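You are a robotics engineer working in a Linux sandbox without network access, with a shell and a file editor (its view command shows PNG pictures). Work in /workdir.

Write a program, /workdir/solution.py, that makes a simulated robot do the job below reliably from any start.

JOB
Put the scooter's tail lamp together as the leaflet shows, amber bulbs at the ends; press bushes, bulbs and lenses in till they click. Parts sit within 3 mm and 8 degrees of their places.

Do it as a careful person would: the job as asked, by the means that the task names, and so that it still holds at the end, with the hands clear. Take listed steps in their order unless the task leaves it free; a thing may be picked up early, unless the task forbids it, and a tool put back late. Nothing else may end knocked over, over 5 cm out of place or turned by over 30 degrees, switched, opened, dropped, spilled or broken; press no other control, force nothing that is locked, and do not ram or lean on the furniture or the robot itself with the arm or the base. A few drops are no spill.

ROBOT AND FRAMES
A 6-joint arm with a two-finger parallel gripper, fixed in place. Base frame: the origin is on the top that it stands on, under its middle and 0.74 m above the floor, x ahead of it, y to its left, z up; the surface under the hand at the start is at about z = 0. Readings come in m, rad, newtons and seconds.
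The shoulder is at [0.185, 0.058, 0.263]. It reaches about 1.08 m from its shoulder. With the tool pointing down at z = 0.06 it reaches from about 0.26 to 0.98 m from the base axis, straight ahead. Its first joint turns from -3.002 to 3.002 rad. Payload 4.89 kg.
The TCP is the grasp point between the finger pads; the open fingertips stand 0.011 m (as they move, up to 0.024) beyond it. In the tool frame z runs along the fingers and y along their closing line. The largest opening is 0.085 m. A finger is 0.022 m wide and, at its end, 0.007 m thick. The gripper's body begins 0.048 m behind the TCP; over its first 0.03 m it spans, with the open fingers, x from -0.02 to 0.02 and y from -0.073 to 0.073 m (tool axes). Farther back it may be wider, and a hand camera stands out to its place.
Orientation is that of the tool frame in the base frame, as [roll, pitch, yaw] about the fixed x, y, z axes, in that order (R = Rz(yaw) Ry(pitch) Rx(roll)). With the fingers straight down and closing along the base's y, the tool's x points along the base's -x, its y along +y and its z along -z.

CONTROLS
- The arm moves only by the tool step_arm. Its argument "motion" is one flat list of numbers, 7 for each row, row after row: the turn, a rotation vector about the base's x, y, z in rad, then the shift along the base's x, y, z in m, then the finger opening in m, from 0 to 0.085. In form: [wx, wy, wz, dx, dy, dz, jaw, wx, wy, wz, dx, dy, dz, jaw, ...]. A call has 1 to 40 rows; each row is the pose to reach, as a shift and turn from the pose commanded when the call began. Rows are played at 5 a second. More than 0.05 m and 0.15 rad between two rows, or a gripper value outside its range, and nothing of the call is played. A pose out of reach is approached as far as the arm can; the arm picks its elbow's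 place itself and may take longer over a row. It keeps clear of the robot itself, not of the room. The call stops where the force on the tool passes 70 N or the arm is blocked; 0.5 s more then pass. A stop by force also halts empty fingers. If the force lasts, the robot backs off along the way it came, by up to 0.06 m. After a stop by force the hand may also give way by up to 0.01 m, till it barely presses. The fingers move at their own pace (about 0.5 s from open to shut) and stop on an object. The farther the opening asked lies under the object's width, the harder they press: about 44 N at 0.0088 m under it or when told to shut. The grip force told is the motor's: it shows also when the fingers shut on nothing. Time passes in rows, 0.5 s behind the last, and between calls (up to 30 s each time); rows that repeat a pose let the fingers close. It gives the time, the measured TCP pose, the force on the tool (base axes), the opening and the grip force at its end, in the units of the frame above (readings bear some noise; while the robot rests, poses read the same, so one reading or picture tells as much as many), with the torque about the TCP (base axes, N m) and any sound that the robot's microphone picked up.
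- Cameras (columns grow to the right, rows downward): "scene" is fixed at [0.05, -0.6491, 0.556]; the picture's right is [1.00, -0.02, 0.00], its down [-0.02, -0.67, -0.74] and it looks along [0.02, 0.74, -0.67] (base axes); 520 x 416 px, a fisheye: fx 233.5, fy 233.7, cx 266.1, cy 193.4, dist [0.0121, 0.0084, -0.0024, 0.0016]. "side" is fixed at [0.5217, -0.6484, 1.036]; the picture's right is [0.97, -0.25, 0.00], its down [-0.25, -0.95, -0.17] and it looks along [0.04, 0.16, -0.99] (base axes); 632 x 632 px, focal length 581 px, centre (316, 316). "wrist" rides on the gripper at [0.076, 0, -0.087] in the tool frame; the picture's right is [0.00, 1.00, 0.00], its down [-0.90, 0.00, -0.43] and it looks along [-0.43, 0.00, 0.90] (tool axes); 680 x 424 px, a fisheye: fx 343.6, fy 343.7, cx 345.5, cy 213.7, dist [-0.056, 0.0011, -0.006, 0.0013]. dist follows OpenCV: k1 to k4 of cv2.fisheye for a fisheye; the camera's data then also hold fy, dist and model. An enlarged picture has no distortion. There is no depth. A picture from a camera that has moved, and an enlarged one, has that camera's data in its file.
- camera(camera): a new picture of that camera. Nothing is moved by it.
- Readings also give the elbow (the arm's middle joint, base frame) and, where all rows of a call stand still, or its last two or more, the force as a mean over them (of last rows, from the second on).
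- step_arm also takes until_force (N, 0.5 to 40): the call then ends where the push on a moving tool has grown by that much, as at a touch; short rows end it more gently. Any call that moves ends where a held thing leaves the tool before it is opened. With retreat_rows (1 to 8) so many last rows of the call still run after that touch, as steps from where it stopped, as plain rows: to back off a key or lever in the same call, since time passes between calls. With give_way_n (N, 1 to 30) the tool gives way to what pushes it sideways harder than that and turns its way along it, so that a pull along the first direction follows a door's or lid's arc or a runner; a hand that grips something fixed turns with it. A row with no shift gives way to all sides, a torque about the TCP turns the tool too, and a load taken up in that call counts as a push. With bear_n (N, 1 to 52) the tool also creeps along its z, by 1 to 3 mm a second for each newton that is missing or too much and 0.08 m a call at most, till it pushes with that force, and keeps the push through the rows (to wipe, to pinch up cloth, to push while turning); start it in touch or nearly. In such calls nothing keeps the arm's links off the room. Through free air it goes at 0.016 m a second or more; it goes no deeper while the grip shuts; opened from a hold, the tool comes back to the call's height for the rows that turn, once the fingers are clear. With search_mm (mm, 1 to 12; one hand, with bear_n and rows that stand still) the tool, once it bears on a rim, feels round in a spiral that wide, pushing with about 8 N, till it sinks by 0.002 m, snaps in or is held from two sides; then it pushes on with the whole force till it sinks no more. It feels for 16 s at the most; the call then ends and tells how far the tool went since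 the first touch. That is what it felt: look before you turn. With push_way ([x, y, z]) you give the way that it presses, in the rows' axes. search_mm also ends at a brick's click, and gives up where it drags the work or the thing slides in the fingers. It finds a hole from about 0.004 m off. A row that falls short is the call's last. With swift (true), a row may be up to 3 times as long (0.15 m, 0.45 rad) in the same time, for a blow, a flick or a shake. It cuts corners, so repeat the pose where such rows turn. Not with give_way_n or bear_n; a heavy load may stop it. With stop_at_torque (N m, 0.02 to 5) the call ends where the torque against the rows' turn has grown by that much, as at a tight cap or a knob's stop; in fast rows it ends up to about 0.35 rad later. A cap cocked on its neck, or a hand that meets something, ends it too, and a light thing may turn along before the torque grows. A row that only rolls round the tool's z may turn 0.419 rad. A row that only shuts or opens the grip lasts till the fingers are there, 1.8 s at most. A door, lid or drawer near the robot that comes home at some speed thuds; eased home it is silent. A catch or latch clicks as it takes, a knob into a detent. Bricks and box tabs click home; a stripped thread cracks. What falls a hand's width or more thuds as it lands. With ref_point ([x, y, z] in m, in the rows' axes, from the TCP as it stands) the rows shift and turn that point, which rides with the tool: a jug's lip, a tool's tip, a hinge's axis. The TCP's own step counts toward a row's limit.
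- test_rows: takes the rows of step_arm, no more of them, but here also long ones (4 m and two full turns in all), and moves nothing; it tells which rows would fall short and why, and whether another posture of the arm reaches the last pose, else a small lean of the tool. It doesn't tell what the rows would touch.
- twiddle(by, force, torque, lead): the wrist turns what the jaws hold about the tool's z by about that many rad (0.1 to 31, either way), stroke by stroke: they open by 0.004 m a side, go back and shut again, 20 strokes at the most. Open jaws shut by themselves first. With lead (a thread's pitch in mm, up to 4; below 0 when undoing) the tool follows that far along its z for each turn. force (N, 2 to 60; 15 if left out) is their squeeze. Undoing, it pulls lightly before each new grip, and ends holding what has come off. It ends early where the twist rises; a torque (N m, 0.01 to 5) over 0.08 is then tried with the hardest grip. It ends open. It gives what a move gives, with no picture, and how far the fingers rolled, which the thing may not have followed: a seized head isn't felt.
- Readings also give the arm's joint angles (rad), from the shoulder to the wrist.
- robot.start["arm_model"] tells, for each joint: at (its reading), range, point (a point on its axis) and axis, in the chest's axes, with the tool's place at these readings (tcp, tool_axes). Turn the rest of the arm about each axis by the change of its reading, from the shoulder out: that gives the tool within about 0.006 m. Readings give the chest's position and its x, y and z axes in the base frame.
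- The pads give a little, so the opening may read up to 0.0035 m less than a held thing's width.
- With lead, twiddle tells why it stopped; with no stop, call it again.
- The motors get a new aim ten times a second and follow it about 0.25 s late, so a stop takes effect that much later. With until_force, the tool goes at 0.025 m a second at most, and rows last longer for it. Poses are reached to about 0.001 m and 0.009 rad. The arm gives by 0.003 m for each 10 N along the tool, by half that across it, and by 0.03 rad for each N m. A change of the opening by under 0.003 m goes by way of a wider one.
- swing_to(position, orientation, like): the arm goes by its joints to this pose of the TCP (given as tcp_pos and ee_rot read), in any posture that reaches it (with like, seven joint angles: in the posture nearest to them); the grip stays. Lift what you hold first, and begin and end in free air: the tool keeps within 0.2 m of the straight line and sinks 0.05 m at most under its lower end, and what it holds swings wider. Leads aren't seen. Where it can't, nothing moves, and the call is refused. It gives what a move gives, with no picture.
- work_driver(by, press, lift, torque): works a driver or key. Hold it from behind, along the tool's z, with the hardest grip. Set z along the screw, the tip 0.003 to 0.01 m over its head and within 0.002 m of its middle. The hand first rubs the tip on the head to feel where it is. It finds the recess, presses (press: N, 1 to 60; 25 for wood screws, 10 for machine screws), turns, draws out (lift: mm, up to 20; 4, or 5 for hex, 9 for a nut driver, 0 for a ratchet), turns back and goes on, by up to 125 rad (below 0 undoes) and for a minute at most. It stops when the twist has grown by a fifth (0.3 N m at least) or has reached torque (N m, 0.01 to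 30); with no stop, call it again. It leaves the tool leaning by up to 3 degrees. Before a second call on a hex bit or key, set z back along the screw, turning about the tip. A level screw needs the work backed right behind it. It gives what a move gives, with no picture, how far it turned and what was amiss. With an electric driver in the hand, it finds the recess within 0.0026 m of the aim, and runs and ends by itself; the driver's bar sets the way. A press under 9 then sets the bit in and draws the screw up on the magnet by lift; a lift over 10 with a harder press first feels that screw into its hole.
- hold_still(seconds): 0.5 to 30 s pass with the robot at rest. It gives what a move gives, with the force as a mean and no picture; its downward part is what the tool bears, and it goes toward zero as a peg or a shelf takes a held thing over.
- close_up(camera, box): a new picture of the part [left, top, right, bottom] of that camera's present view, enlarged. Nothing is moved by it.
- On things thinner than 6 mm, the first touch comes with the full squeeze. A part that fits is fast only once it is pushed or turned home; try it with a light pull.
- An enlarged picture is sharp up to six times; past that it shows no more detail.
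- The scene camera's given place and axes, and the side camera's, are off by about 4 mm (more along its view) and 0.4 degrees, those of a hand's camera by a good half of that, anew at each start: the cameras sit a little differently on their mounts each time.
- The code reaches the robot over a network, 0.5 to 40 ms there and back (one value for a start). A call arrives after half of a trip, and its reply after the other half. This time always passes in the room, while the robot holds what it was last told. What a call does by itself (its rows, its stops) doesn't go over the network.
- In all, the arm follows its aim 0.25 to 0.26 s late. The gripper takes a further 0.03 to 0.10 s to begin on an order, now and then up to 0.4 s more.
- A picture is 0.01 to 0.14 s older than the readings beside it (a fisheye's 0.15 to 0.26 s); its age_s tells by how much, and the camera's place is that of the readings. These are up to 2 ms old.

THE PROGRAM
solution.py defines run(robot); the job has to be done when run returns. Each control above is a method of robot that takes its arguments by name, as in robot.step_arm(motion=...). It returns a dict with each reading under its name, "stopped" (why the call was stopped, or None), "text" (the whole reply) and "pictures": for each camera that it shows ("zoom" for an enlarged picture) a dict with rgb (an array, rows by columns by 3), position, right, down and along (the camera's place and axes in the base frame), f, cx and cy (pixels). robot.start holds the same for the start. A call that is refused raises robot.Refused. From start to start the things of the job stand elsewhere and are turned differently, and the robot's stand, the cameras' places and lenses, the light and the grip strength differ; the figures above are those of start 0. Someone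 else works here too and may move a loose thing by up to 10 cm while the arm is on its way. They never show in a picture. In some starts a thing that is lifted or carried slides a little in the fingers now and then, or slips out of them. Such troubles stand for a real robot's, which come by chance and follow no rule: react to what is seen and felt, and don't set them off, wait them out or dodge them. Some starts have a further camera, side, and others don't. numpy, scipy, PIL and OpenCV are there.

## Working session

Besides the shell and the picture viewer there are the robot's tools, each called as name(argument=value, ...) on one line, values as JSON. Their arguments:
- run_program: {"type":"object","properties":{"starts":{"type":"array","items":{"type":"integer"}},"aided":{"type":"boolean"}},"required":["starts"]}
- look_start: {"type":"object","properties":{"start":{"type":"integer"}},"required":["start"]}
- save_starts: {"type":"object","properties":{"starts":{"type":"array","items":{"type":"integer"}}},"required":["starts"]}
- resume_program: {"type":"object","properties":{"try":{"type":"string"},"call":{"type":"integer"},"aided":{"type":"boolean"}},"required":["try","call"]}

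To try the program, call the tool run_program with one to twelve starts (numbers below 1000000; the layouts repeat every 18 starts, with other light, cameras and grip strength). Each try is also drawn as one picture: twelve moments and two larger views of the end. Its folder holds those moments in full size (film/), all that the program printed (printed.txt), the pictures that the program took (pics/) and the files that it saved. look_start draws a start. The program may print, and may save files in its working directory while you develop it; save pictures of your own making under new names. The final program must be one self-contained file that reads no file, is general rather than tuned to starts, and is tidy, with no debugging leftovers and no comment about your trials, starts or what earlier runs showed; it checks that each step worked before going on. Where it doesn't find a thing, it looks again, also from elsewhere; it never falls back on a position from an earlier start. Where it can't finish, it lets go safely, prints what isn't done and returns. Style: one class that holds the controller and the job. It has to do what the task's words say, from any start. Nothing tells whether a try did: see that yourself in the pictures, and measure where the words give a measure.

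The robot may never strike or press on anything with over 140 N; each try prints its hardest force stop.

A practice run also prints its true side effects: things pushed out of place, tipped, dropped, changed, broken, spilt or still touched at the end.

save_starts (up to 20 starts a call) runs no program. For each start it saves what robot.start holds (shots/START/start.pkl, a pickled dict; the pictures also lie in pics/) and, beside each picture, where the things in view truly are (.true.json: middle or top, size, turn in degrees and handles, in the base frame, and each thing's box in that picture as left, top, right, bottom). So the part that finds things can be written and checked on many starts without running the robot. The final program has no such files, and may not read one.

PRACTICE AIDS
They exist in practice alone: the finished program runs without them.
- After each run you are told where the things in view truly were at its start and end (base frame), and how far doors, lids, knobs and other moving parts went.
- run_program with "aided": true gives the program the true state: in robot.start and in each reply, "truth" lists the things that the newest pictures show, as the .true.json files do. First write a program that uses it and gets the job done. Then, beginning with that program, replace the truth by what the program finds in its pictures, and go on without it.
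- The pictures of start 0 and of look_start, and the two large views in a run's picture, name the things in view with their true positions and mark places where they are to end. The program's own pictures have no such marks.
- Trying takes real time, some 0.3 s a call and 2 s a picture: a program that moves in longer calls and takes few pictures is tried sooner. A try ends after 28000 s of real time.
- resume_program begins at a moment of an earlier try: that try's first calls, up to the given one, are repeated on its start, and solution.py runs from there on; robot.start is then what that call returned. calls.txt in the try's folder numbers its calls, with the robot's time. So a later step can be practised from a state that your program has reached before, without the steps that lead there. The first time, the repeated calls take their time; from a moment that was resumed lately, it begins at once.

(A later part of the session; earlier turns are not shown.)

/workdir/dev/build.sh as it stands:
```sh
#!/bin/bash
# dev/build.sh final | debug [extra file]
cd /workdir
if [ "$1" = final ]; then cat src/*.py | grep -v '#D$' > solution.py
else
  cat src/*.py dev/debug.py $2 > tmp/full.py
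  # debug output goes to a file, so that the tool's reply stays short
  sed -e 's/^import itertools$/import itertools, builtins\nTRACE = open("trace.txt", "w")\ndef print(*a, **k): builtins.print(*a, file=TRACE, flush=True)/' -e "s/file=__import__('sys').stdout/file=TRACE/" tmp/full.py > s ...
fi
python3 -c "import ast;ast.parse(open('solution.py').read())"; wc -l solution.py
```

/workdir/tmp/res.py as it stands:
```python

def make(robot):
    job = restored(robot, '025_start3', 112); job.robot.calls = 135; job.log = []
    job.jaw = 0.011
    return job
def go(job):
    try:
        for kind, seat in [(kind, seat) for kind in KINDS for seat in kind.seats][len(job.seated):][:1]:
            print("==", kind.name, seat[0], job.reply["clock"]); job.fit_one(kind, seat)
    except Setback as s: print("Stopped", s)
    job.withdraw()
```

```bash
cd /workdir; cat src/50_bench.py; sed -n 1,330p src/60_job.py
```

```text
# ---------------------------------------------------------------- the bench and what stands on it

CELL, EXTENT = 0.002, 0.66
GRID = plane((-EXTENT, -EXTENT), (EXTENT, EXTENT), CELL, 0.0).astype(np.float32)
LEVELS = np.array([0.004, 0.007, 0.013, 0.018, 0.024, 0.028, 0.034, 0.041, 0.045, 0.057, 0.065, 0.08, 0.1, 0.125, 0.15,
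                   0.18, 0.215, 0.25, 9.0])
WOOD_TOP, UNKNOWN_TOP, LEAFLET_TOP, LEAFLET_RISE = 0.018, 0.057, 0.25, 1.5


def cells_of(points):
    return (points[..., :2] + EXTENT) / CELL


def shaped(mask, operation, radius):
    return cv2.morphologyEx(mask.astype(np.uint8), operation, disc(radius / CELL)) > 0


def big_patches(mask, area):
    _, labels, stats, _ = cv2.connectedComponentsWithStats(mask.astype(np.uint8), connectivity=4)
    return mask & (stats[:, cv2.CC_STAT_AREA] * CELL ** 2 > area)[labels]


def block_of(points):
    """The heights of a convex thing whose top is level."""
    heights = np.zeros(GRID.shape[:2], np.float32)
    hull = cv2.convexHull(np.int32(np.round((cells_of(points) - 0.5) * 16)))
    return cv2.fillConvexPoly(heights, hull, float(points[:, 2].max()), shift=4)


HOUSING = np.maximum.reduce([block_of(corners(0.244, 0.102, 0.006) + [0, 0.011, 0]), block_of(corners(0.23, 0.066, 0.034)),
                             block_of(corners(0.214, 0.052, 0.04))]
                            + [block_of(ring(0.014, LUG_TOP) + [x, LUG_Y, 0]) for x in LUGS])


def bench_signs(view):
    """What a view shows at each cell: anything at all, plainly the bench, nearly the bench, paper or wall, wood."""
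    pixels = project(view, GRID)
    shown = (sample(view.sight, pixels, 0.0) > 0.5) & ((GRID - view.position) @ view.axes[2] > 0.05)
    warm, light = (sample(view.tones[name], pixels, 0.0) for name in ("warm", "light"))
    wood = (warm > 0.35) & (sample(view.tones["amber"], pixels, 0.0) < 0.9) & (sample(view.tones["red"], pixels, 0.0) < 0.4)
    return shown & np.array([shown, (abs(blur(warm, 1)) < 0.055) & (light > -0.8) & (light < 0.45),
                             (abs(warm) < 0.3) & (light > -1.0) & (light < 0.45),
                             (warm > 0.04) & (warm < 0.25) & (light > 0.1), wood])


def chart(signs, parts):
    """Heights of what stands on the bench apart from the parts. Leaflets lean back from their foot,
    and beyond the bench's edges there may be walls."""
    shown, bench, nearly, paper, wood = signs
    known = np.maximum.reduce([HOUSING] + [block_of(body_of(part)) for part in parts]) > 0
    top = big_patches(shaped(bench > 0, cv2.MORPH_OPEN, 0.006), 0.01)
    inside = block_of(np.concatenate([GRID[top][::7], corners(0.25, 0.13, 0)]) + UP) > 0
    wood = shaped((nearly == 0) & (wood > 0.4 * shown), cv2.MORPH_CLOSE, 0.007) & ~shaped(HOUSING > 0, cv2.MORPH_DILATE, 0.008)
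    wood = shaped(wood, cv2.MORPH_OPEN, 0.004)
    near = shaped(known | wood, cv2.MORPH_DILATE, 0.014)
    other = shaped((nearly == 0) & ~near, cv2.MORPH_OPEN, 0.004)
    leaflets = big_patches((paper > 0) & ~top & inside & ~shaped(known | wood, cv2.MORPH_DILATE, 0.006), 0.004)
    rows = np.arange(len(GRID))[:, None]
    leaflets = np.maximum.accumulate(rows * shaped(leaflets, cv2.MORPH_CLOSE, 0.02)) > np.maximum.accumulate(rows * top)
    depth = np.cumsum(leaflets, 0)
    depth -= np.maximum.accumulate(np.where(leaflets, 0, depth), 0)
    ramp = np.minimum(depth * CELL * LEAFLET_RISE + 0.004 * leaflets, LEAFLET_TOP)
    feet = GRID[..., 1][depth == 1]
    behind = GRID[..., 1] - (np.median(feet) if len(feet) else EXTENT)
    walls = ~inside | (behind > LEAFLET_TOP / LEAFLET_RISE)
    heights = np.maximum.reduce([HOUSING, wood * WOOD_TOP, (other & ~leaflets) * UNKNOWN_TOP, ramp, walls * LEVELS[-1]])
    return Record(heights=heights.astype(np.float32), wood=wood, bench=inside & ~leaflets, unseen=shown == 0, in_front=behind < 0.06)


def distance_layers(heights):
    """For each level, how far every cell is from the nearest thing that rises over the level below."""
    return [cv2.distanceTransform((heights <= below + 1e-4).astype(np.uint8), cv2.DIST_L2, 5) * CELL - CELL / 2
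            for below in np.r_[0, LEVELS[:-1]]]


def clearance(layers, points):
    """The gaps between points and the bench with all on it; below zero inside things."""
    cells = cells_of(points)
    z = gaps = points[..., 2]
    for level, layer in zip(LEVELS, layers):
        aside = sample(layer, cells)
        gaps = np.minimum(gaps, np.where(aside > 0, np.hypot(aside, np.maximum(z - level, 0)), np.maximum(z - level, -0.02)))
    return gaps


# ---------------------------------------------------------------- the controller and the job

class Setback(Exception):
    """A step went wrong in a way that calls for a new look and another attempt."""


class Lost(Setback):
    """Something was not found although it was looked for everywhere."""


class Hemmed(Setback):
    """No clear way leads from where the hand is."""


class LampAssembler:
    NEAR, FAR = 0.19, 0.31

    def __init__(self, robot):
        self.robot = robot
        self.origin, self.frame, self.mount_error = np.zeros(3), np.eye(3), np.zeros(6)
        self.jaw, self.held, self.clicks = WIDEST, None, 0
        self.loose, self.seated, self.last_seen, self.failed_grasps = [], [], None, []
        self.tint, self.signs, self.bench, self.layers = None, None, None, None
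        self.read(robot.start)

        model = robot.start["arm_model"]
        points, axes = np.array(model["point"]), np.array(model["axis"])
        links = [np.linalg.norm(np.cross(points[j] - points[i], axes[i])) for i, j in ((1, 3), (3, 4))]
        self.arm = Record(shoulder=robot.start["chest position"] + points[0], stretch=sum(links),
                          offset=(points[6] - points[0]) @ axes[1], wrist=abs((points[6] - points[5]) @ axes[5]),
                          hand=abs((model["tcp"] - points[5]) @ axes[6]))
        view = self.view_of(robot.start, "wrist")
        self.camera = Record(position=(view.position - view.tcp) @ view.tool, axes=view.axes @ view.tool, f=view.f,
                             centre=view.centre, dist=view.dist, size=np.array(view.rgb.shape[1::-1]))

    # ------------------------------------------------------------ the arm

    def read(self, reply):
        self.reply = reply
        axes = self.frame.T @ Rotation.from_euler("xyz", reply["ee_rot"]).as_matrix()
        self.pose = pose_of((reply["tcp_pos"] - self.origin) @ self.frame, axes)

    def shoulder(self):
        return (self.arm.shoulder - self.origin) @ self.frame

    def posture(self, poses, spare=1.0):
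        """For tool poses: whether the arm reaches them with some to spare, its first and last joint, and where its wrist begins."""
        arm, axes, shoulder = self.arm, tool_axes(poses), self.shoulder()
        centre = poses[..., :3] - arm.hand * axes[..., 2] - shoulder
        radius = np.hypot(centre[..., 0], centre[..., 1])
        first = np.arctan2(centre[..., 1], centre[..., 0]) - np.arcsin(np.minimum(arm.offset / radius, 1))
        across = np.stack([-np.sin(first), np.cos(first), np.zeros_like(first)], -1)
        link = unit(np.cross(axes[..., 2], across))
        wrist = centre - arm.wrist * link - arm.offset * across
        last = np.arctan2((np.cross(axes[..., 0], link) * axes[..., 2]).sum(-1), -(link * axes[..., 0]).sum(-1))
        reached = (radius > 0.23 + 0.01 * spare) & (abs(last) < 3 - 0.1 * spare)
        reached &= np.linalg.norm(wrist, axis=-1) < arm.stretch - 0.003 - 0.003 * spare
        return Record(reached=reached, first=first, last=last, wrist=wrist + shoulder)

    def room(self, poses, opening, held=None, spare=1.0):
        """The least gap that the hand, the wrist and a held part have at each pose; -1 where it is out of reach."""
        balls = hand_balls(opening)
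        if held:
            points = along_edges(body_of(held)[::5 if is_round(held.kind) else 1])
            balls = np.concatenate([balls, np.pad(points, ((0, 0), (0, 1)))])
        posture = self.posture(poses, spare)
        gaps = np.full(len(poses), -1.0)
        if posture.reached.any():
            poses, wrist = poses[posture.reached], posture.wrist[posture.reached]
            hand = clearance(self.layers, in_tool_frames(poses, balls[:, :3])) - balls[:, 3]
            gaps[posture.reached] = np.minimum(hand.min(1), clearance(self.layers[:-1], wrist[None])[0] - 0.085)
        return gaps

    def wrist_turn(self, poses):
        return abs(self.posture(poses).last - self.reply["joint angles"][-1])

    def unwound(self, goal):
        """The goal with its heading counted the way round that the last joint can turn."""
        here, there = self.posture(self.pose), self.posture(goal)
        expected = wrap(there.first - here.first) - (there.last - self.reply["joint angles"][-1])
        return np.r_[goal[:3], self.pose[3] + expected + wrap(goal[3] - self.pose[3] - expected), goal[4:]]

    def motion_to(self, poses):
        axes = tool_axes(self.pose)
        rows = [np.r_[self.frame @ turn_between(axes, tool_axes(pose)), self.frame @ (pose - self.pose)[:3], self.jaw] for pose in poses]
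        return np.ravel(rows).tolist()

    def play(self, poses, **options):
        """Moves through poses and counts the clicks that are heard. Gives the reason if the move was stopped."""
        for first in range(0, len(poses), 20):
            if first and np.linalg.norm((poses[first - 1] - self.pose)[:3]) > 0.008:
                return "the arm fell short"
            self.read(self.robot.step_arm(motion=self.motion_to(poses[first:first + 20]), **options))
            self.debug_move(options)  #D
            heard = self.reply.get("heard", "")
            self.clicks += heard.count("snap") - heard.count("pop")
            if self.reply["stopped"]:
                return self.reply["stopped"]
        return None

    def stay(self, rows, **options):
        return self.play([self.pose] * rows, **options)

    def line(self, goal, length=0.04, **options):
        goal = np.r_[goal[:3], self.pose[3] + wrap(goal[3] - self.pose[3]), goal[4:]]
        return self.play(np.vstack([steps(self.pose, goal, length), goal]), **options)

    def settle(self, goal, within=0.0006):
        for _ in range(3):
            if np.linalg.norm((goal - self.pose)[:2]) > within or abs(goal[2] - self.pose[2]) > 1.5 * within:
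                self.line(goal, 0.01)

    def rise(self, height):
        goal = raised(self.pose, height)
        for _ in range(2):
            if not self.line(goal, 0.008):
                break

    def set_jaw(self, opening):
        self.jaw = float(np.clip(opening, 0, WIDEST))
        self.stay(3)

    def route(self, goal, opening, above):
        """The bends of the lowest clear way to a goal: up, across (toward the lamp first, if need be) and down."""
        ends = np.array([self.pose, self.unwound(goal)])
        balls = hand_balls(opening)
        beside_walls = sample(self.layers[-1], cells_of(in_tool_frames(ends, balls[:, :3]))) - balls[:, 3]
        needed = np.clip(beside_walls.min() - 0.002, -0.003, 0.005)
        for ceiling, inward in ((0.13, 0), (0.2, 0.1), (0.34, 0), (0.34, 0.1), (0.34, 0.25)):
            for height in np.arange(0.03, ceiling, 0.01):
                high = ends.copy()
                high[:, 2] = np.maximum(ends[:, 2] + [0, above], height)
                inner = high.copy()
                way = [0, -0.06] - high[:, :2]
                inner[:, :2] += unit(way) * np.minimum(np.linalg.norm(way, axis=1), inward)[:, None]
                bends = [ends[0], high[0], inner[0], inner[1], high[1], ends[1]]
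                poses = steps_through(bends[1:-1], 0.012, 0.1)
                if self.posture(poses, 0).reached.all() and self.room(raised(poses, -0.007), opening, self.held, 0).min() > needed:
                    tested = self.robot.test_rows(motion=self.motion_to(steps_through(bends, 0.1, 0.3)[-40:]))
                    if "fall short" not in tested["text"]:
                        return bends
                    print("   falls short", goal.round(2), ceiling, inward, self.posture(np.array(bends)).last.round(2), tested["text"][:260])  #D
                    break
        return None

    def first_way(self, goals, opening, above=0.0):
        """Of goals in order of preference, the number of the first that a way leads to, and that way."""
        left = np.arange(len(goals))
        for _ in range(6):
            if len(left):
                bends = self.route(goals[left[0]], opening, above)
                if bends:
                    return left[0], bends
                left = left[np.linalg.norm(wrap(goals[left] - goals[left[0]]) * [8, 8, 8, 1, 2, 2], axis=1) > 0.35]
        raise Hemmed("there is no clear way")

    def back_off(self):
        """Takes the hand up and in over the lamp's front, where it is free to turn."""
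        self.rise(max(0.2 - self.pose[2], 0))
        self.line(np.r_[0, -0.1, self.pose[2:]], 0.02)
        self.play(steps(self.pose, self.unwound(np.r_[self.pose[:3], 0, 0, 0]), 0.02))

    def travel(self, goals, opening=None):
        """Goes to the first of some poses that a way leads to; the fingers take a new opening once they have risen."""
        goals, opening = np.reshape(goals, (-1, 6)), self.jaw if opening is None else opening
        number, bends = self.first_way(goals, opening)
        if opening != self.jaw:
            self.play(steps(bends[0], bends[1], 0.008))
            self.set_jaw(opening)
            bends = bends[1:]
        legs = [np.vstack([steps(a, b, 0.04 if np.hypot(*(b - a)[:2]) > 0.001 else 0.02), b])
                for a, b in zip(bends, bends[1:]) if np.linalg.norm(b - a) > 0.001]
        stopped = self.play(np.vstack(legs + [bends[-1]]))
        self.mind_grip()
        if stopped or np.linalg.norm((self.pose - bends[-1])[:3]) > 0.012:
            raise Setback("a move ended early")
        return goals[number]

    # ------------------------------------------------------------ looking

    def view_of(self, reply, name):
        picture = reply["pictures"][name]
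        u, _, vt = np.linalg.svd(np.array([picture["right"], picture["down"], picture["along"]]))
        view = Record(rgb=picture["rgb"].astype(np.float32), position=(picture["position"] - self.origin) @ self.frame,
                      axes=u @ vt @ self.frame, f=np.array([picture["f"], picture.get("fy", picture["f"])]),
                      centre=np.array([picture["cx"], picture["cy"]]), dist=picture.get("dist"),
                      tcp=self.pose[:3], tool=tool_axes(self.pose), opening=self.reply["opening"])
        self.debug_picture(reply, name, view)  #D
        return remounted(view, self.mount_error)

    def zoom(self, target, width):
        """An enlarged picture of about `width` around a point."""
        camera = self.camera
        local = (target - self.pose[:3]) @ tool_axes(self.pose)
        half = min(camera.f[0] * np.arctan(width / 2 / np.linalg.norm(local - camera.position)), camera.size.min() / 2)
        middle = np.clip(project(camera, local), half, camera.size - half)
        view = self.view_of(self.robot.close_up(camera="wrist", box=np.r_[middle - half, middle + half].tolist()), "zoom")
        return view if self.tint is None else add_tones(view, self.tint)

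    def viewpoints(self, target, distance, headings, pitches):
        """Poses whose camera looks at a target from a distance, its view pitched up from straight down."""
        camera = self.camera
        squint = np.arctan2(-camera.axes[2, 0], camera.axes[2, 2])
        poses = np.array([[0, 0, 0, heading, pitch - squint, 0] for heading in headings for pitch in pitches])
        poses[:, :3] = target - tool_axes(poses) @ (camera.position + distance * camera.axes[2])
        return poses

    def look_at(self, target, distance, width, other=None):
        """A picture of a place from as nearly above as there is room for, or from well aside of another view."""
        poses = np.concatenate([self.viewpoints(target, distance * stretch, np.arange(24) * np.pi / 12, (0, 0.2, 0.45, 0.6, 0.8, 1.0))
                                for stretch in (1, 1.25, 1.6)])
        along = tool_axes(poses) @ self.camera.axes[2]
        cost = np.arccos(-along[:, 2].clip(-1, 1)) + 0.15 * self.wrist_turn(poses) + 2 * (np.arange(len(poses)) // (len(poses) // 3))
        if other:
            cost += 8 * np.maximum(0.45 - np.arccos((along @ other.axes[2]).clip(-1, 1)), 0)
        self.travel(ranked(poses, cost, self.room(raised(poses, -0.008), WIDEST) > 0.008), WIDEST)
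        view = self.zoom(target, width)
        self.signs += bench_signs(view)
        return view

    def look_twice(self, target, width):
        first = self.look_at(target, self.NEAR, width)
        return [first, self.look_at(target, self.NEAR, width, first)]

    def rechart(self, without=None):
        """Brings the heights up to date with what is known, leaving out the part that is being taken."""
        parts = self.loose + self.seated
        self.bench = chart(self.signs, parts)
        heights = self.bench.heights
        if without and is_round(without.kind) and without.position[2] > 0.003:
            heights = np.where(self.bench.wood, np.minimum(heights, 0.013 if without.kind.family == "bush" else 1), heights)
        self.layers = distance_layers(np.maximum.reduce([heights] + [block_of(body_of(part)) for part in parts if part is not without]))

    # ------------------------------------------------------------ the lamp

    def swing(self, goal):
        self.play(np.vstack([steps(self.pose, self.unwound(goal), 0.04), goal, goal]))

    def over(self, target, distance, pitch):
        """The pose that looks down at a target from the robot's side."""
        return self.viewpoints(target, distance, [np.arctan2(*(target - self.arm.shoulder)[1::-1])], [pitch])[0]

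    def scan(self):
        """Swings over the bench, high up, till a look from above bears out what seems to be the lamp.
        Gives its middle and yaw, and the wide pictures."""
        def glance(goal, target):
            self.swing(goal)
            views.append(self.view_of(self.robot.camera(camera="wrist"), "wrist"))
            found = lamp_candidates(self.zoom(target, 0.65), target[:2] - 0.45, target[:2] + 0.45, 0.001)
            return [(middle, yaw) for _, middle, yaw in found if np.linalg.norm(middle - foot) < 0.9][:1]

        foot, views = self.arm.shoulder * [1, 1, 0], []
        headings = np.arange(-1.05, 1.1, 0.35) * (1 if self.pose[1] < foot[1] else -1)
        self.line(raised(self.pose, 0.36 - self.pose[2]))
        for distance in (0.72, 0.52, 0.9):
            for heading in headings:
                way = about_z(heading)[:, 0]
                for place, _ in glance(np.r_[foot + 0.42 * way + 0.36 * UP, heading, distance - 0.62, 0], foot + distance * way):
                    for middle, yaw in glance(self.over(place, 0.47, 0.25), place):
                        if np.linalg.norm(middle - place) < 0.07:
                            return middle, yaw, views
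            headings = headings[::-1]
        raise Setback("the lamp was not found")

    def take_frame(self, middle, yaw, views):
        """Reckons from the lamp's frame from now on, and charts the bench anew from the views."""
        turned = about_z(yaw)
        self.origin, self.frame = self.origin + self.frame @ middle, self.frame @ turned
        self.read(self.reply)
        for view in views:
            view.position, view.tcp = (view.position - middle) @ turned, (view.tcp - middle) @ turned
            view.axes, view.tool = view.axes @ turned, turned.T @ view.tool
        self.signs = sum(bench_signs(add_tones(view, self.tint)).astype(np.uint16) for view in views)
        self.rechart()

    def find_lamp(self):
        """Finds the lamp, then measures its place and the camera's mounting error from several sides."""
        middle, yaw, wide = self.scan()
        self.tint = bench_tint(wide[-1], middle)
        self.swing(self.over(middle + UP * SOCKET_TOP, 0.34, 0.3))
        close = [self.zoom(middle + UP * SOCKET_TOP, 0.3)]
        found = lamp_candidates(close[0], middle[:2] - 0.15, middle[:2] + 0.15, 0.0005)
        middle, yaw = found[0][1:] if found else (middle, yaw)
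        self.take_frame(middle, facing_lugs(close[0], middle, yaw), wide + close)
        sides = ((1.57, 0.44, 0.19), (0.8, 0.8, 0.24), (0, 0.44, 0.22), (-1.57, 0.44, 0.19), (-2.3, 0.3, 0.22))
        for aside in (0, 0.4, -0.4):
            for heading, pitch, distance in sides:
                poses = self.viewpoints(UP * SOCKET_TOP, distance, heading + aside + np.array([0, 0.3, -0.3]), [pitch])
                with suppress(Setback):
                    self.travel(poses[self.room(poses, WIDEST) > 0.012])
                    close.append(self.zoom(UP * SOCKET_TOP, 0.2))
            middle, yaw, error, misfit = calibrate(close, np.zeros(3), 0.0)
            print("LAMP", (self.origin + self.frame @ middle).round(4), np.degrees(yaw + np.arctan2(self.frame[1, 0], self.frame[0, 0])).round(2), (error * 1e3).round(1), round(misfit, 2), len(close))  #D
            if len(close) >= 5 and misfit < 1:
                self.mount_error = error
                self.take_frame(middle, yaw, [remounted(view, error) for view in wide + close])
                return
        raise Setback("the lamp could not be measured")

    # ------------------------------------------------------------ knowing where the parts are

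    def wanted(self):
        return [kind for kind in KINDS if sum(part.kind is kind for part in self.seated) < len(kind.seats)]

    def is_seated(self, part):
        return any(np.linalg.norm((middle_of(part) - middle_of(other))[:2]) < 0.012 for other in self.seated if other.kind is part.kind)

    def forget(self, part):
        self.loose = [other for other in self.loose if other is not part]

    def believe(self, part):
        """Takes a part into the list of loose ones, unless a better match lies in its way."""
        def overlaps(other):
            reach = 0.4 * sum(max(thing.kind.size[1], 0.022) for thing in (part, other))
            return np.linalg.norm((middle_of(part) - middle_of(other))[:2]) < reach

        rivals = [other for other in self.loose if overlaps(other)]
        if all(other.score < part.score for other in rivals):
            self.loose = [other for other in self.loose if not overlaps(other)] + [part]

    def notice(self, view, around, radius, kinds):
        for kind in kinds:
            for part, *_ in spot_parts(view, kind, around, radius):
                middle = middle_of(part)
                on_bench = sample(self.bench.bench.astype(np.float32), cells_of(middle)[None, None])[0, 0] > 0.5
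                if on_bench and not is_over_lamp(middle) and part.score > (0.78 if kind.line else 0.5) and not self.is_seated(part):
                    self.believe(part)

    def search(self, around, radius, kind=None, distance=FAR):
        """Looks over the bench within `radius` of a place: all of it, or till a part of the given kind shows."""
```

```bash
cd /workdir; sed -n 331,900p src/60_job.py
```

```text
        open_cells = np.linalg.norm((GRID - around)[..., :2], axis=-1) < radius
        open_cells &= abs(np.linalg.norm((GRID - self.shoulder())[..., :2], axis=-1) - 0.66) < 0.46
        known = [id(part) for part in self.loose]
        for _ in range(16):
            self.rechart()
            open_cells &= self.bench.in_front
            left = cv2.blur((open_cells & (self.bench.bench | self.bench.unseen)).astype(np.float32), (100, 100))
            if left.max() < 0.03 or any(part.kind is kind and id(part) not in known for part in self.loose):
                break
            worth = np.where(open_cells, left * (1 - 0.7 * np.linalg.norm((GRID - self.pose[:3])[..., :2], axis=-1)), -1)
            target = GRID.reshape(-1, 3)[worth.argmax()].astype(float)
            open_cells &= np.linalg.norm(GRID - target, axis=-1) > 0.06
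            try:
                view = self.look_at(target, distance, 0.45)
            except Setback:
                continue
            self.rechart()
            self.notice(view, target, 0.17, self.wanted())
            in_sight = sample(view.sight, project(view, GRID + UP * 0.012), 0.0) > 0.5
            open_cells &= ~(shaped(in_sight, cv2.MORPH_ERODE, 0.036) & (abs(GRID - target).max(-1) < 0.17))
        self.rechart()

    def examine(self, kind, around, radius):
        """Looks closely at a place from two sides. Gives the loose part of a kind that lies there, or None."""
        views = self.look_twice(around, kind.size[0] + 2 * radius + 0.03)
        part = locate(kind, views, around, radius, self.is_seated)
        self.debug_part("examined", part, views)  #D
        if part:
            part = along_rest(views[0], part) if kind.family == "seal" else part
            part.score += 1
            self.believe(part)
        return part

    def looks_for(self, kind):
        """Looks ever more widely for a part of a kind, pausing after each look."""
        if self.last_seen is not None:
            if (abs(self.last_seen[:2]) < [0.15, 0.09]).all():
                yield self.examine(kind, np.r_[self.last_seen[0], 0, SOCKET_TOP], 0.06)
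            yield self.search(self.last_seen, 0.15, kind)
            yield self.examine(kind, np.r_[self.last_seen[:2], WOOD_TOP], 0.06)
        yield self.search(np.zeros(3), 0.45, kind)
        for x in (ENDS[0], 0, ENDS[1]):
            yield self.examine(kind, np.r_[x, 0, SOCKET_TOP], 0.06)
        yield self.search(np.zeros(3), 0.6, kind, 0.26)

    def find(self, kind):
        """A loose part of a kind with its exact pose."""
        def promise(part):
            return min(part.score, 0.8) + 0.3 * part.axes[2, 2] - np.linalg.norm(middle_of(part) - self.pose[:3])

        def is_open(part):
            return part.kind is kind and sum(np.linalg.norm(middle_of(part) - place) < 0.015 for place in empty) < 2

        looks, empty = self.looks_for(kind), []
        while len(empty) < 12:
            self.rechart()
            guess = max(filter(is_open, self.loose), key=promise, default=None)
            if guess:
                self.forget(guess)
                part = self.examine(kind, middle_of(guess), 0.025)
                if part:
                    return part
                empty.append(middle_of(guess))
                self.search(empty[-1], 0.15, kind)
            elif next(looks, False) is False:
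                break
        raise Lost(f"no {kind.name} was found")

    # ------------------------------------------------------------ taking hold

    def grasps(self, part, leans):
        """The ways to grip a part with the given leans that leave room for the hand, best first."""
        kind, handling, axis = part.kind, HANDLING[part.kind.family], part.axes[:, 2]
        width = kind.size[1]
        if is_round(kind):
            headings = np.arange(24) * np.pi / 12 if abs(axis[2]) > 0.97 else np.arctan2(axis[1], axis[0]) + np.array([0, np.pi])
        else:
            four_ways = kind.size[0] == width and not (kind.family == "seal" and part.position[2] > 0.004)
            headings = np.arctan2(part.axes[1, 0], part.axes[0, 0]) + np.arange(0, 4, 1 if four_ways else 2) * np.pi / 2
        contact = placed(part, UP * (handling.height + 0.002 * min(axis[2], 0)))
        plain = leans == [0] and is_upright(part)
        offsets = [0, 0.002, -0.002] + ([] if plain else [0.0045, -0.0045])
        depths = {min(depth, contact[2] - 0.0008) for depth in (handling.depth, handling.depth if plain else 0.0025)}
        rolls = [0] if plain or is_round(kind) else [0, 0.1, -0.1]
        options = np.array(list(itertools.product(headings, leans, rolls, offsets, depths)))
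        _, lean, roll, offset, depth = options.T
        poses = np.pad(options[:, :3], ((0, 0), (3, 0)))
        pads = np.stack([offset, 0 * offset, fingertip(width) - depth - abs(roll) * width / 2], -1)
        poses[:, :3] = contact - (tool_axes(poses) @ pads[..., None])[..., 0]
        cost = 0.1 * self.wrist_turn(poses) + abs(lean) + 20 * abs(roll) + 150 * abs(offset) + 200 * (handling.depth - depth)
        for failed in self.failed_grasps:
            cost += 3 * (np.linalg.norm(wrap(poses - failed) * [8, 8, 8, 1, 1, 1], axis=1) < 0.3)
        closed = np.where(self.posture(raised(poses, 0.045)).reached, self.room(poses, width), -1)
        found = []
        for spare, extra in ((0.013, 0), (0.008, 0.4)):
            gaps = np.minimum(closed, self.room(poses, width + spare))
            found += [Record(pose=poses[i], opening=width + spare, gap=gaps[i], cost=cost[i] + extra + 350 * max(0.006 - gaps[i], 0))
                      for i in np.nonzero(gaps > 0.0005)[0]]
        return sorted(found, key=lambda grasp: grasp.cost)

    def choose_grasp(self, part):
        """A grasp from which the part can be put in, or failing that, one for setting it down where it is easier to take."""
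        self.rechart(without=part)
        resting_costs = {}
        for leans in ([0], LEANS) if is_upright(part) else (LEANS,):
            grasps = self.grasps(part, leans)
            for grasp in grasps if leans is LEANS else []:
                held = squared_up(seen_from(grasp.pose, part))
                key = tuple(np.round(np.r_[held.position * 1000, held.axes[:, 2] * 30]))
                if key not in resting_costs:
                    resting_costs[key] = resting_pose(held)[0]
                grasp.cost += resting_costs[key]
            grasps = sorted((grasp for grasp in grasps if np.isfinite(grasp.cost)), key=lambda grasp: grasp.cost)
            with suppress(Setback):
                lifted = np.array([raised(grasp.pose, 0.002) for grasp in grasps])
                return grasps[self.first_way(lifted, part.kind.size[1] + 0.013, 0.045)[0]]
        return None

    def mind_grip(self):
        """Notices a part that has left the fingers."""
        if self.held and self.reply["opening"] < self.held.kind.size[1] - min(HANDLING[self.held.kind.family].squeeze - 0.0012, 0.004):
            self.last_seen, self.held = middle_of(carried_at(self.pose, self.held)), None
            raise Setback("it slipped out of the fingers")

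    def pick(self, part, grasp):
        """Takes hold of a part, after a last look from just above it."""
        kind = part.kind
        lowest_finger = (finger_points(grasp.opening) @ tool_axes(grasp.pose).T)[:, 2].min() + grasp.pose[2]
        above = body_of(part)[:, 2].max() + 0.016 - lowest_finger
        self.rechart()
        self.travel(raised(grasp.pose, above), grasp.opening)
        view = self.zoom(middle_of(part), kind.size[0] * 1.3 + 0.03)
        now = fit_part(part, [view], (0.003, 0.003, 1e-5, 1e-4, 1e-4, 0.05))
        self.debug_part("pregrasp", now, [view], part)  #D
        if now.score < 0.5 or np.linalg.norm(middle_of(now) - middle_of(part)) > 0.003:
            raise Setback("it is no longer where it was")
        self.settle(raised(grasp.pose, above))
        if self.line(raised(grasp.pose, 0.004), 0.005, until_force=5) or self.line(grasp.pose, 0.002, until_force=5):
            if self.pose[2] - grasp.pose[2] > 0.002:
                self.rise(above)
                raise Setback("a finger met something")
        else:
            self.settle(grasp.pose, 0.001)
        if kind.family == "seal":
            # The pad that arrives first tips a seal, so it is centred and freed again before it is gripped.
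            self.set_jaw(kind.size[1] + 0.0002)
            self.set_jaw(kind.size[1] + 0.0035)
            if part.position[2] < 0.002:
                self.line(raised(self.pose, -0.004), 0.0005, until_force=1.5)
        self.set_jaw(kind.size[1] - HANDLING[kind.family].squeeze)
        self.forget(part)
        if is_on_bench(part):
            self.signs[2] += block_of(body_of(part)) > 0
        held = squared_up(seen_from(self.pose, part))
        print("  grip", (1e3 * (self.pose - grasp.pose)[:3]).round(1), self.reply["opening"], self.reply["grip_force"], "held", (middle_of(held) * 1e3).round(1))  #D
        pinched = placed(held, UP * HANDLING[kind.family].height)
        z = held.axes[:, 2] if kind.family == "bulb" else unit(held.axes[:, 2] * [1, 0, 1])
        y = unit([0, 1, 0] - z[1] * z)
        self.held = Record(kind=kind, position=pinched * [1, 0, 1] - z * HANDLING[kind.family].height, axes=np.stack([np.cross(y, z), y, z], -1))
        self.mind_grip()
        self.rechart()
        self.rise(0.012)
        self.mind_grip()

    def look_in_hand(self):
        """Measures how the part sits in the fingers now."""
        expected = carried_at(self.pose, self.held)
        view = self.zoom(middle_of(expected), expected.kind.size[0] * 1.3 + 0.03)
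        tool = tool_axes(self.pose)
        steady = fit_part(expected, [view], (0.002, 0.0003, 1e-5, 1e-4, 1e-4, 1e-4), tool, (0.002, 0.001))
        slides = [moved(expected, np.r_[tool @ [x, 0, z], 0, 0, 0]) for x in (0, -0.006, 0.006) for z in (0, 0.006, 0.012)]
        fits = [fit_part(guess, [view], (0.005, 0.0005, 0.005, 0.01, 0.2, 0.01), tool) for guess in slides]
        free = max(fits, key=lambda fit: fit.score - 10 * np.linalg.norm(fit.position - expected.position))
        self.debug_held(view, expected, steady, free)  #D
        best = free if free.score > steady.score + 0.21 and free.score > 0.6 else steady
        if best.score > 0.5:
            self.held = squared_up(seen_from(self.pose, best))

    def let_go(self):
        """Opens a little, draws the fingers up clear of the part and gives the part as it was left."""
        part, self.held = carried_at(self.pose, self.held), None
        self.set_jaw(part.kind.size[1] + 0.008)
        self.rise(0.025)
        self.last_seen = middle_of(part)
        return part

    def set_down(self):
        """Stands the held part on a free spot of the bench where it can be taken from straight above."""
        self.look_in_hand()
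        _, pose = resting_pose(self.held)
        if pose is None:
            pose = raised(self.pose * [0, 0, 1, 0, 1, 1], -body_of(carried_at(self.pose, self.held))[:, 2].min())
        spots = GRID[::10, ::10].reshape(-1, 3).astype(float)
        spots = spots[self.layers[0][::10, ::10].ravel() > self.held.kind.size[0] / 2 + 0.04]
        upright = [np.column_stack([spots + [0, 0, 0.04], np.tile([heading, 0, 0], (len(spots), 1))]) for heading in (0, np.pi / 2)]
        spots = spots[(np.minimum(*(self.room(poses, WIDEST) for poses in upright)) > 0.012)
                      & (abs(np.linalg.norm((spots - self.shoulder())[:, :2], axis=1) - 0.62) < 0.22)]
        spots = spots[np.argsort(np.linalg.norm(spots - self.pose[:3], axis=1) + 0.5 * np.linalg.norm(spots, axis=1))][:150]
        poses = np.array([np.r_[spot + about_z(angle) @ pose[:3], pose[3] + angle, pose[4:]]
                          for spot in spots for angle in np.arange(12) * np.pi / 6]).reshape(-1, 6)
        usable = self.room(raised(poses, 0.015), self.jaw + 0.015) > 0.012
        if not is_upright(carried_at(pose, self.held)):
            for lean in (0.8, -0.8):
                leaning = np.column_stack([poses[:, :2], np.full(len(poses), 0.05), poses[:, 3], np.tile([lean, 0], (len(poses), 1))])
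                usable &= self.room(leaning, self.jaw + 0.015) > 0.012
        cost = np.linalg.norm((poses - self.pose)[:, :2], axis=1) + 0.5 * np.linalg.norm(poses[:, :2], axis=1) + 0.03 * self.wrist_turn(poses)
        goal = raised(self.travel(raised(ranked(poses, cost, usable), 0.015)), -0.015)
        print("  set down at", goal.round(3))  #D
        self.line(raised(goal, 0.003), 0.004, until_force=4)
        self.line(raised(goal, -0.003), 0.0008, until_force=2.5)
        self.mind_grip()
        print("  touched", (1e3 * (self.pose - goal)[:3]).round(1), self.reply["wrist_force"])  #D
        part = self.let_go()
        part.score = 2.0
        self.believe(part)

    def drag(self, part):
        """Draws a part toward the open with the closed fingertips on its top. Tells whether there was a way to."""
        body = body_of(part)
        top = np.r_[middle_of(part)[:2], body[:, 2].max()]
        if is_over_lamp(top):
            return False
        layer = self.layers[0 if is_on_bench(part) else np.searchsorted(LEVELS, body[:, 2].min()) + 1]
        edge = along_edges(body) * [1, 1, 0]
        shifts = np.concatenate([ring(length, 0, 24) for length in (0.02, 0.04, 0.06)])
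        gaps = np.array([sample(layer, cells_of(edge + shifts[:, None] * share)) for share in np.linspace(0, 1, 7)])
        free = (gaps > np.minimum(gaps[0] - 0.001, 0.004)).all((0, 2))
        from_walls = sample(self.layers[-4], cells_of(top + shifts)[None])[0]
        beyond_reach = np.linalg.norm((top + shifts - self.shoulder())[:, :2], axis=1) - 0.85
        from_things = sample(self.layers[0], cells_of(edge + shifts[:, None])).min(1)
        worth = np.minimum(from_things, 0.02) + np.minimum(from_walls, 0.11) - np.maximum(beyond_reach, 0)
        poses = np.array([[0, 0, 0, heading, lean, 0] for heading in np.arange(24) * np.pi / 12 for lean in (0, 0.25, 0.5, 0.7)])
        poses[:, :3] = top - tool_axes(poses)[..., 2] * fingertip(0) + UP * 0.011 * np.sin(poses[:, 4:5])
        cost = poses[:, 4] + 0.05 * self.wrist_turn(poses)
        for shift in ranked(shifts, 0.1 * np.linalg.norm(shifts, axis=1) - worth, free):
            ways = [raised(poses, 0.03)] + [raised(poses, 0.006) + np.r_[shift * share, 0, 0, 0] for share in (0, 0.5, 1)]
            usable = np.minimum.reduce([self.room(way, 0) for way in ways]) > 0.005
            if usable.any():
                self.rechart()
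                start = self.travel(raised(ranked(poses, cost, usable), 0.012), 0)
                print("  drag", start.round(3), shift.round(3))  #D
                self.line(raised(start, -0.012 - part.kind.size[2]), 0.002, until_force=2.5)
                self.line(self.pose + np.r_[shift, 0, 0, 0], 0.003, bear_n=4, push_way=[0, 0, -1])
                self.rise(start[2] + 0.01 - self.pose[2])
                part.position = part.position + 0.8 * shift
                return True
        return False

    # ------------------------------------------------------------ putting in

    def clicks_due(self):
        return sum(HANDLING[part.kind.family].clicks for part in self.seated)

    def feel_in(self, goal, width):
        """Lowers the held part into its seat, feeling round for it where it bears on the rim. Tells whether it went in."""
        kind, clicks = self.held.kind, self.clicks
        handling = HANDLING[kind.family]
        to_rim = handling.rim - kind.seats[0][2]

        def is_in():
            self.mind_grip()
            return self.clicks > clicks if handling.clicks else self.pose[2] - goal[2] < 0.0045

        if not self.line(raised(goal, to_rim + 0.003), 0.005, until_force=4):
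            self.settle(raised(goal, to_rim + 0.003))
        if not handling.clicks:
            self.line(raised(goal, 0.0015), 0.0012, until_force=1.5)
            print("  lowered to", (1e3 * (self.pose - goal)[:3]).round(1), self.reply["wrist_force"])  #D
        for _ in range(3):
            before = self.pose
            if not is_in():
                self.stay(8, bear_n=handling.push, search_mm=width, push_way=[0, 0, -1])
                print("  search", width, "from", (1e3 * (before - goal)[:3]).round(1), "to", (1e3 * (self.pose - goal)[:3]).round(1), self.clicks, self.reply["wrist_force"], self.reply["opening"], str(self.reply["stopped"])[:30])  #D
            if before[2] - self.pose[2] < 0.0015:
                break
        return is_in() or self.pose[2] - goal[2] < 0.3 * to_rim

    def put_in(self, seat):
        """Brings the held part into its seat, the fingers closing where there is room for them, and lets it go there."""
        family = self.held.kind.family
        hover = HANDLING[family].hover - seat[2]
        headings = np.array([0, np.pi]) + (np.pi / 2 if family == "bush" else 0)
        poses = np.array([pose_holding(self.held, seat, heading) for heading in headings])
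        gaps = self.room(raised(poses, 0.004), self.jaw + 0.008)
        self.travel(raised(ranked(poses, 0.1 * self.wrist_turn(poses) - 300 * np.minimum(gaps, 0.002), gaps > -1), hover))
        heading = headings[abs(wrap(headings - self.pose[3])).argmin()]
        for width in (2, 4, 6):
            self.look_in_hand()
            goal = pose_holding(self.held, seat, heading)
            if np.hypot(goal[4], goal[5]) > 0.25:
                raise Setback("it sits askew in the fingers")
            self.settle(raised(goal, hover), 0.001)
            if self.feel_in(goal, width):
                self.let_go()
                return
            self.rise(goal[2] + hover - self.pose[2])
            self.mind_grip()
        raise Setback("it would not go in")

    def measure_seat(self, ideal):
        """How the part in or on a seat lies, from two pictures; None if none is there."""
        views = self.look_twice(middle_of(ideal), ideal.kind.size[0] + 0.05)
        guesses = [ideal] + [moved(ideal, np.r_[UP * 0.003 - way * 0.002, np.cross(way, UP) * 0.09]) for way in ring(1, 0, 8)]
        guesses += [moved(ideal, np.r_[shift, 0, 0, 0]) for shift in ring(0.004, 0.006, 8)]
        fits = [fit_part(guess, views, (0.002, 0.002, 0.002, 0.05, 0.05, 0.05), reaches=(0.002, 0.0015, 0.001)) for guess in guesses]
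        part = max(fits, key=lambda fit: fit.score - 5 * np.linalg.norm(fit.position - ideal.position))
        self.debug_part("seat", part, views, ideal)  #D
        return part if part.score > 0.65 else None

    def touch_top(self, part, opening, force):
        """Brings the fingertips down on a part till they bear with a force. Gives the pose that they came from."""
        top = np.r_[middle_of(part)[:2], body_of(part)[:, 2].max() + fingertip(opening)]
        poses = np.array([[*top, heading, 0, 0] for heading in np.arange(0, 2 * np.pi, np.pi if opening else np.pi / 2)])
        self.rechart()
        start = self.travel(raised(ranked(poses, self.wrist_turn(poses), self.posture(poses).reached), 0.016), opening)
        self.settle(raised(start, -0.012))
        self.line(raised(start, -0.024), 0.001, until_force=force)
        return start

    def press(self, part):
        """Presses on a part's top with the closed fingertips."""
        start = self.touch_top(part, 0, HANDLING[part.kind.family].push)
        print("  pressed", part.kind.name, (1e3 * (self.pose - start)[2] + 16).round(1), self.clicks)  #D
        self.rise(start[2] - self.pose[2])

    def nudge(self, part, ideal):
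        """Slides a part that hangs on its collar toward its place, with a fingertip bearing on each side of its rim."""
        way = (middle_of(ideal) - middle_of(part)) * [1, 1, 0]
        way -= 0.0015 * unit(part.axes[:, 2] * [1, 1, 0]) * (part.axes[2, 2] < 0.9993)
        start = self.touch_top(part, part.kind.size[1] - 0.0045, 2)
        goal = self.pose + np.r_[way, 0, 0, 0]
        self.play(np.vstack([steps(self.pose, goal, 0.0006)] + [goal] * 5), bear_n=3, push_way=[0, 0, -1])
        print("  nudged", (1e3 * way).round(1), (1e3 * (self.pose - start)[:3]).round(1), self.reply["wrist_force"])  #D
        self.rise(start[2] - self.pose[2])

    def confirm(self, ideal):
        """Whether a part is home in its seat: heard to click, or seen there. Helps one that is nearly home."""
        clicks = HANDLING[ideal.kind.family].clicks
        for attempt in range(5):
            if clicks and self.clicks > self.clicks_due():
                return True
            part = self.measure_seat(ideal)
            if part is None:
                return False
            if is_home(part, ideal) and (attempt >= 2 or not clicks):
                return True
            if clicks and np.linalg.norm((middle_of(part) - middle_of(ideal))[:2]) > 0.0025:
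                break
            self.press(part) if clicks else self.nudge(part, ideal)
        self.believe(part)
        return False

    def count_in(self, ideal):
        """Counts a part as done, and presses again on any that was heard to come loose."""
        self.seated.append(ideal)
        for part in self.seated[::-1]:
            if self.clicks < self.clicks_due() and part.kind.family == ideal.kind.family and HANDLING[part.kind.family].clicks:
                with suppress(Setback):
                    self.press(part)
        self.clicks = self.clicks_due()

    def fit_one(self, kind, seat):
        """Brings one part of a kind to a seat, starting over from a new look after any setback."""
        ideal = Record(kind=kind, position=np.array(seat), axes=np.eye(3))
        self.last_seen, self.failed_grasps = None, []
        for _ in range(16):
            try:
                if self.held:
                    self.set_down()
                elif self.last_seen is not None and np.linalg.norm((self.last_seen - seat)[:2]) < 0.01 and self.confirm(ideal):
                    return self.count_in(ideal)
                part = self.find(kind)
                self.last_seen = middle_of(part)
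                if is_home(part, ideal):
                    self.forget(part)
                    return self.count_in(ideal)
                grasp = self.choose_grasp(part)
                if (grasp is None or (kind.family == "lens" and grasp.cost > 2.5)) and self.drag(part):
                    continue
                if grasp is None:
                    raise Setback("there is no way to grip or move it")
                print("  grasp", grasp.pose.round(3), round(grasp.opening, 3), round(grasp.gap, 4), round(grasp.cost, 2))  #D
                self.failed_grasps.append(grasp.pose)
                self.pick(part, grasp)
                self.failed_grasps.pop()
                if abs(grasp.pose[4:]).max() < 0.15 and is_upright(part):
                    self.put_in(ideal.position)
            except Lost:
                raise
            except (Setback, self.robot.Refused) as setback:
                print(f"{kind.name}: {setback}; trying again")
                if isinstance(setback, Hemmed):
                    self.back_off()
        raise Setback(f"the {kind.name} could not be put in")

    def withdraw(self):
        """Puts down whatever is still held and takes the hand well up."""
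        for step in ([self.set_down] if self.held else []) + [lambda: self.rise(max(0.18 - self.pose[2], 0))]:
            try:
                step()
            except (Setback, self.robot.Refused):
                if self.held:
                    self.line(raised(self.pose, -self.pose[2]), 0.004, until_force=3)
                    self.let_go()

    def work(self):
        tasks = [(kind, seat) for kind in KINDS for seat in kind.seats]
        try:
            self.find_lamp()
            self.search(np.zeros(3), 0.42)
            print("FOUND", [(part.kind.name, round(part.score, 2)) for part in self.loose if part.score < 0.8], len(self.loose))  #D
            for kind, seat in tasks:
                print("==", kind.name, seat[0], self.reply["clock"])  #D
                self.fit_one(kind, seat)
            print("The lamp is put together.")
        except (Setback, self.robot.Refused) as setback:
            print(f"Stopped: {setback}. Not in place:", ", ".join(kind.name for kind, _ in tasks[len(self.seated):]))
        self.withdraw()


def run(robot):
    LampAssembler(robot).work()
```

```bash
cd /workdir; cat dev/debug.py; cat dev/res.sh; cat dev/tr.sh; cat dev/drop.py; ls runs | tail -30; ls runs/028_start31
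```

```text
import pickle, time, traceback, gzip
NAMES = dict(zip(["blue mounting bush","square reflector","long reflector","amber flasher bulb","clear stop bulb","square grey seal","long grey seal","amber lens","red lens"], KINDS))
np.set_printoptions(suppress=True, linewidth=200)
class Debugged(LampAssembler):
    log = []; count = 0
    def debug_picture(self, reply, name, view):
        view.n = len(self.log); view.truth = [dict(t, p=(np.array(t['centre']) - self.origin) @ self.frame) for t in reply.get("truth") or []]
        self.log.append(dict(tag=name, picture={k: v for k, v in reply["pictures"][name].items() if k != "rgb"}, truth=reply.get("truth"), tcp=self.reply["tcp_pos"], rot=self.reply["ee_rot"], jaw=self.reply["opening"],
                             held=self.held and (self.held.kind.name, self.held.position, self.held.axes)))
    def vs_truth(self, part, view):
        ts = [t for t in view.truth if NAMES.get(t['name']) is part.kind]
        if not ts: return ''
        t = min(ts, key=lambda t: np.linalg.norm(t['p'] - middle_of(part)))
        return 'err %s tilt %s' % (((middle_of(part) - t['p']) * 1e3).round(1), t['tilt'])
    def debug_part(self, what, part, views, before=None):
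        if part is None: print('  ', what, 'NONE', [v.n for v in views]); return
        print('  ', what, [v.n for v in views], (middle_of(part) * 1e3).round(1), 'z', part.axes[:, 2].round(2), np.round(part.scores, 2),
              'moved %s' % ((middle_of(part) - middle_of(before)) * 1e3).round(1) if before else '', self.vs_truth(part, views[-1]))
    def debug_held(self, view, expected, *fits):
        T = tool_axes(self.pose)
        print('   inhand', view.n, *['| %.2f %s %s' % (f.score, ((middle_of(f) - middle_of(expected)) @ T * 1e3).round(1), np.degrees(turn_between(expected.axes, f.axes) @ T).round(1)) for f in fits], self.vs_truth(expected, view))
    def debug_move(self, options):
        self.count += 1; stopped = self.reply['stopped']
        if self.reply.get('heard', 'snap') != 'snap' or (stopped and not options): print('     [%.0f s]' % self.reply['clock'], self.reply.get('heard', ''), (stopped or '')[:60], self.reply['opening'])
    def fit_one(self, kind, seat):
        self.checkpoint()
        super().fit_one(kind, seat)
    def checkpoint(self):
        state = {k: v for k, v in vars(self).items() if k not in ('robot', 'reply', 'layers', 'bench', 'count')}
        pickle.dump((state, KINDS), gzip.open('state_%d.pkl.gz' % self.robot.calls, 'wb', compresslevel=1))
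        print('   (call %d)' % self.robot.calls)

class Counting:
    def __init__(self, robot, calls=0): self.inner, self.calls, self.start, self.Refused = robot, calls, robot.start, robot.Refused
    def __getattr__(self, name):
        def call(**k):
            self.calls += 1
            return getattr(self.inner, name)(**k)
        return call

def restored(robot, run, call):
    state, kinds = pickle.load(gzip.open('/workdir/runs/%s/state_%d.pkl.gz' % (run, call)))
    job = Debugged.__new__(Debugged); vars(job).update(state); job.robot = Counting(robot, call)
    for part in job.loose + job.seated: part.kind = KINDS[[k.name for k in kinds].index(part.kind.name)]
    job.failed_grasps = []; job.read(robot.start); job.bench = job.layers = None; job.rechart()
    return job

def make(robot): return Debugged(Counting(robot))
def go(job): job.work()

def run(robot):
    job = make(robot)
    try:
        go(job)
    except Exception:
        traceback.print_exc(limit=-3, file=__import__('sys').stdout)
    print('CPU %.0f s, %d moves, %d pictures' % (time.process_time(), job.count, len(job.log)))
    pickle.dump(dict(log=job.log, middle=job.origin, yaw=np.arctan2(job.frame[1, 0], job.frame[0, 0]), error=job.mount_error, tint=job.tint,
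                     heights=job.bench and job.bench.heights.astype(np.float16)), open('log.pkl', 'wb'))
#!/bin/bash
# dev/res.sh RUN STATE CALL NTASKS [python line]
cat > /workdir/tmp/res.py <<F

def make(robot):
    job = restored(robot, '$1', $2); job.robot.calls = $3; job.log = []
    ${5:-pass}
    return job
def go(job):
    try:
        for kind, seat in [(kind, seat) for kind in KINDS for seat in kind.seats][len(job.seated):][:$4]:
            print("==", kind.name, seat[0], job.reply["clock"]); job.fit_one(kind, seat)
    except Setback as s: print("Stopped", s)
    job.withdraw()
F
/workdir/dev/build.sh debug tmp/res.py
#!/bin/bash
# dev/tr.sh RUN : the notable lines of a run's traces
for d in /workdir/runs/$1_start*; do echo "### ${d##*/}"; grep -E 'FOUND \[\(|again|NONE|drag|pressed|nudged|falls short|CPU|pop|thud|DROPPED|Error|Stopped|File |blocked|force on|search [46]' $d/trace.txt | grep -v 'snap stopped' | cut -c1-${2:-130} | uniq -c | sed 's/^ *1 //' | head -${3:-14}; done

import random, inspect
class Dropping(Debugged):
    chance, families = 0.75, ('bulb',)
    def fit_one(self, kind, seat):
        self.dice = random.Random(hash((round(float(self.origin[0]), 3), len(self.seated), SEED)))
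        self.to_drop = kind.family in self.families and self.dice.random() < self.chance
        super().fit_one(kind, seat)
    def play(self, poses, **options):
        if self.held and self.to_drop and inspect.stack()[1].function == 'travel':
            self.to_drop = False
            k = self.dice.randrange(1, max(len(poses) - 2, 2)); poses = poses[:k + 2]
            if len(poses) > 20: super().play(poses[:-20]); poses = poses[-20:]
            motion = np.reshape(self.motion_to(poses), (-1, 7)); motion[-3:, 6] = min(self.jaw + 0.016, WIDEST)
            self.read(self.robot.step_arm(motion=motion.ravel().tolist()))
            self.stay(3)
            print('  DROPPED', self.held.kind.name, 'at', (carried_at(self.pose, self.held).position * 1e3).round(), self.reply['opening'])
            return 'dropped'
        return super().play(poses, **options)
SEED = 1
def make(robot): return Dropping(Counting(robot))
022_start5
022_start9
023_start4
024_start0
024_start15
024_start3
024_start7
025_start0
025_start15
025_start3
025_start5
026_start3
027_start33
027_start35
027_start39
027_start41
027_start42
027_start43
027_start47
027_start52
028_start27
028_start28
028_start30
028_start31
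028_start32
028_start36
028_start37
028_start38
028_start40
028_start44
calls.txt
film
film.png
log.pkl
pics
printed.txt
solution.py
state_127.pkl.gz
state_153.pkl.gz
state_193.pkl.gz
state_75.pkl.gz
trace.txt
```

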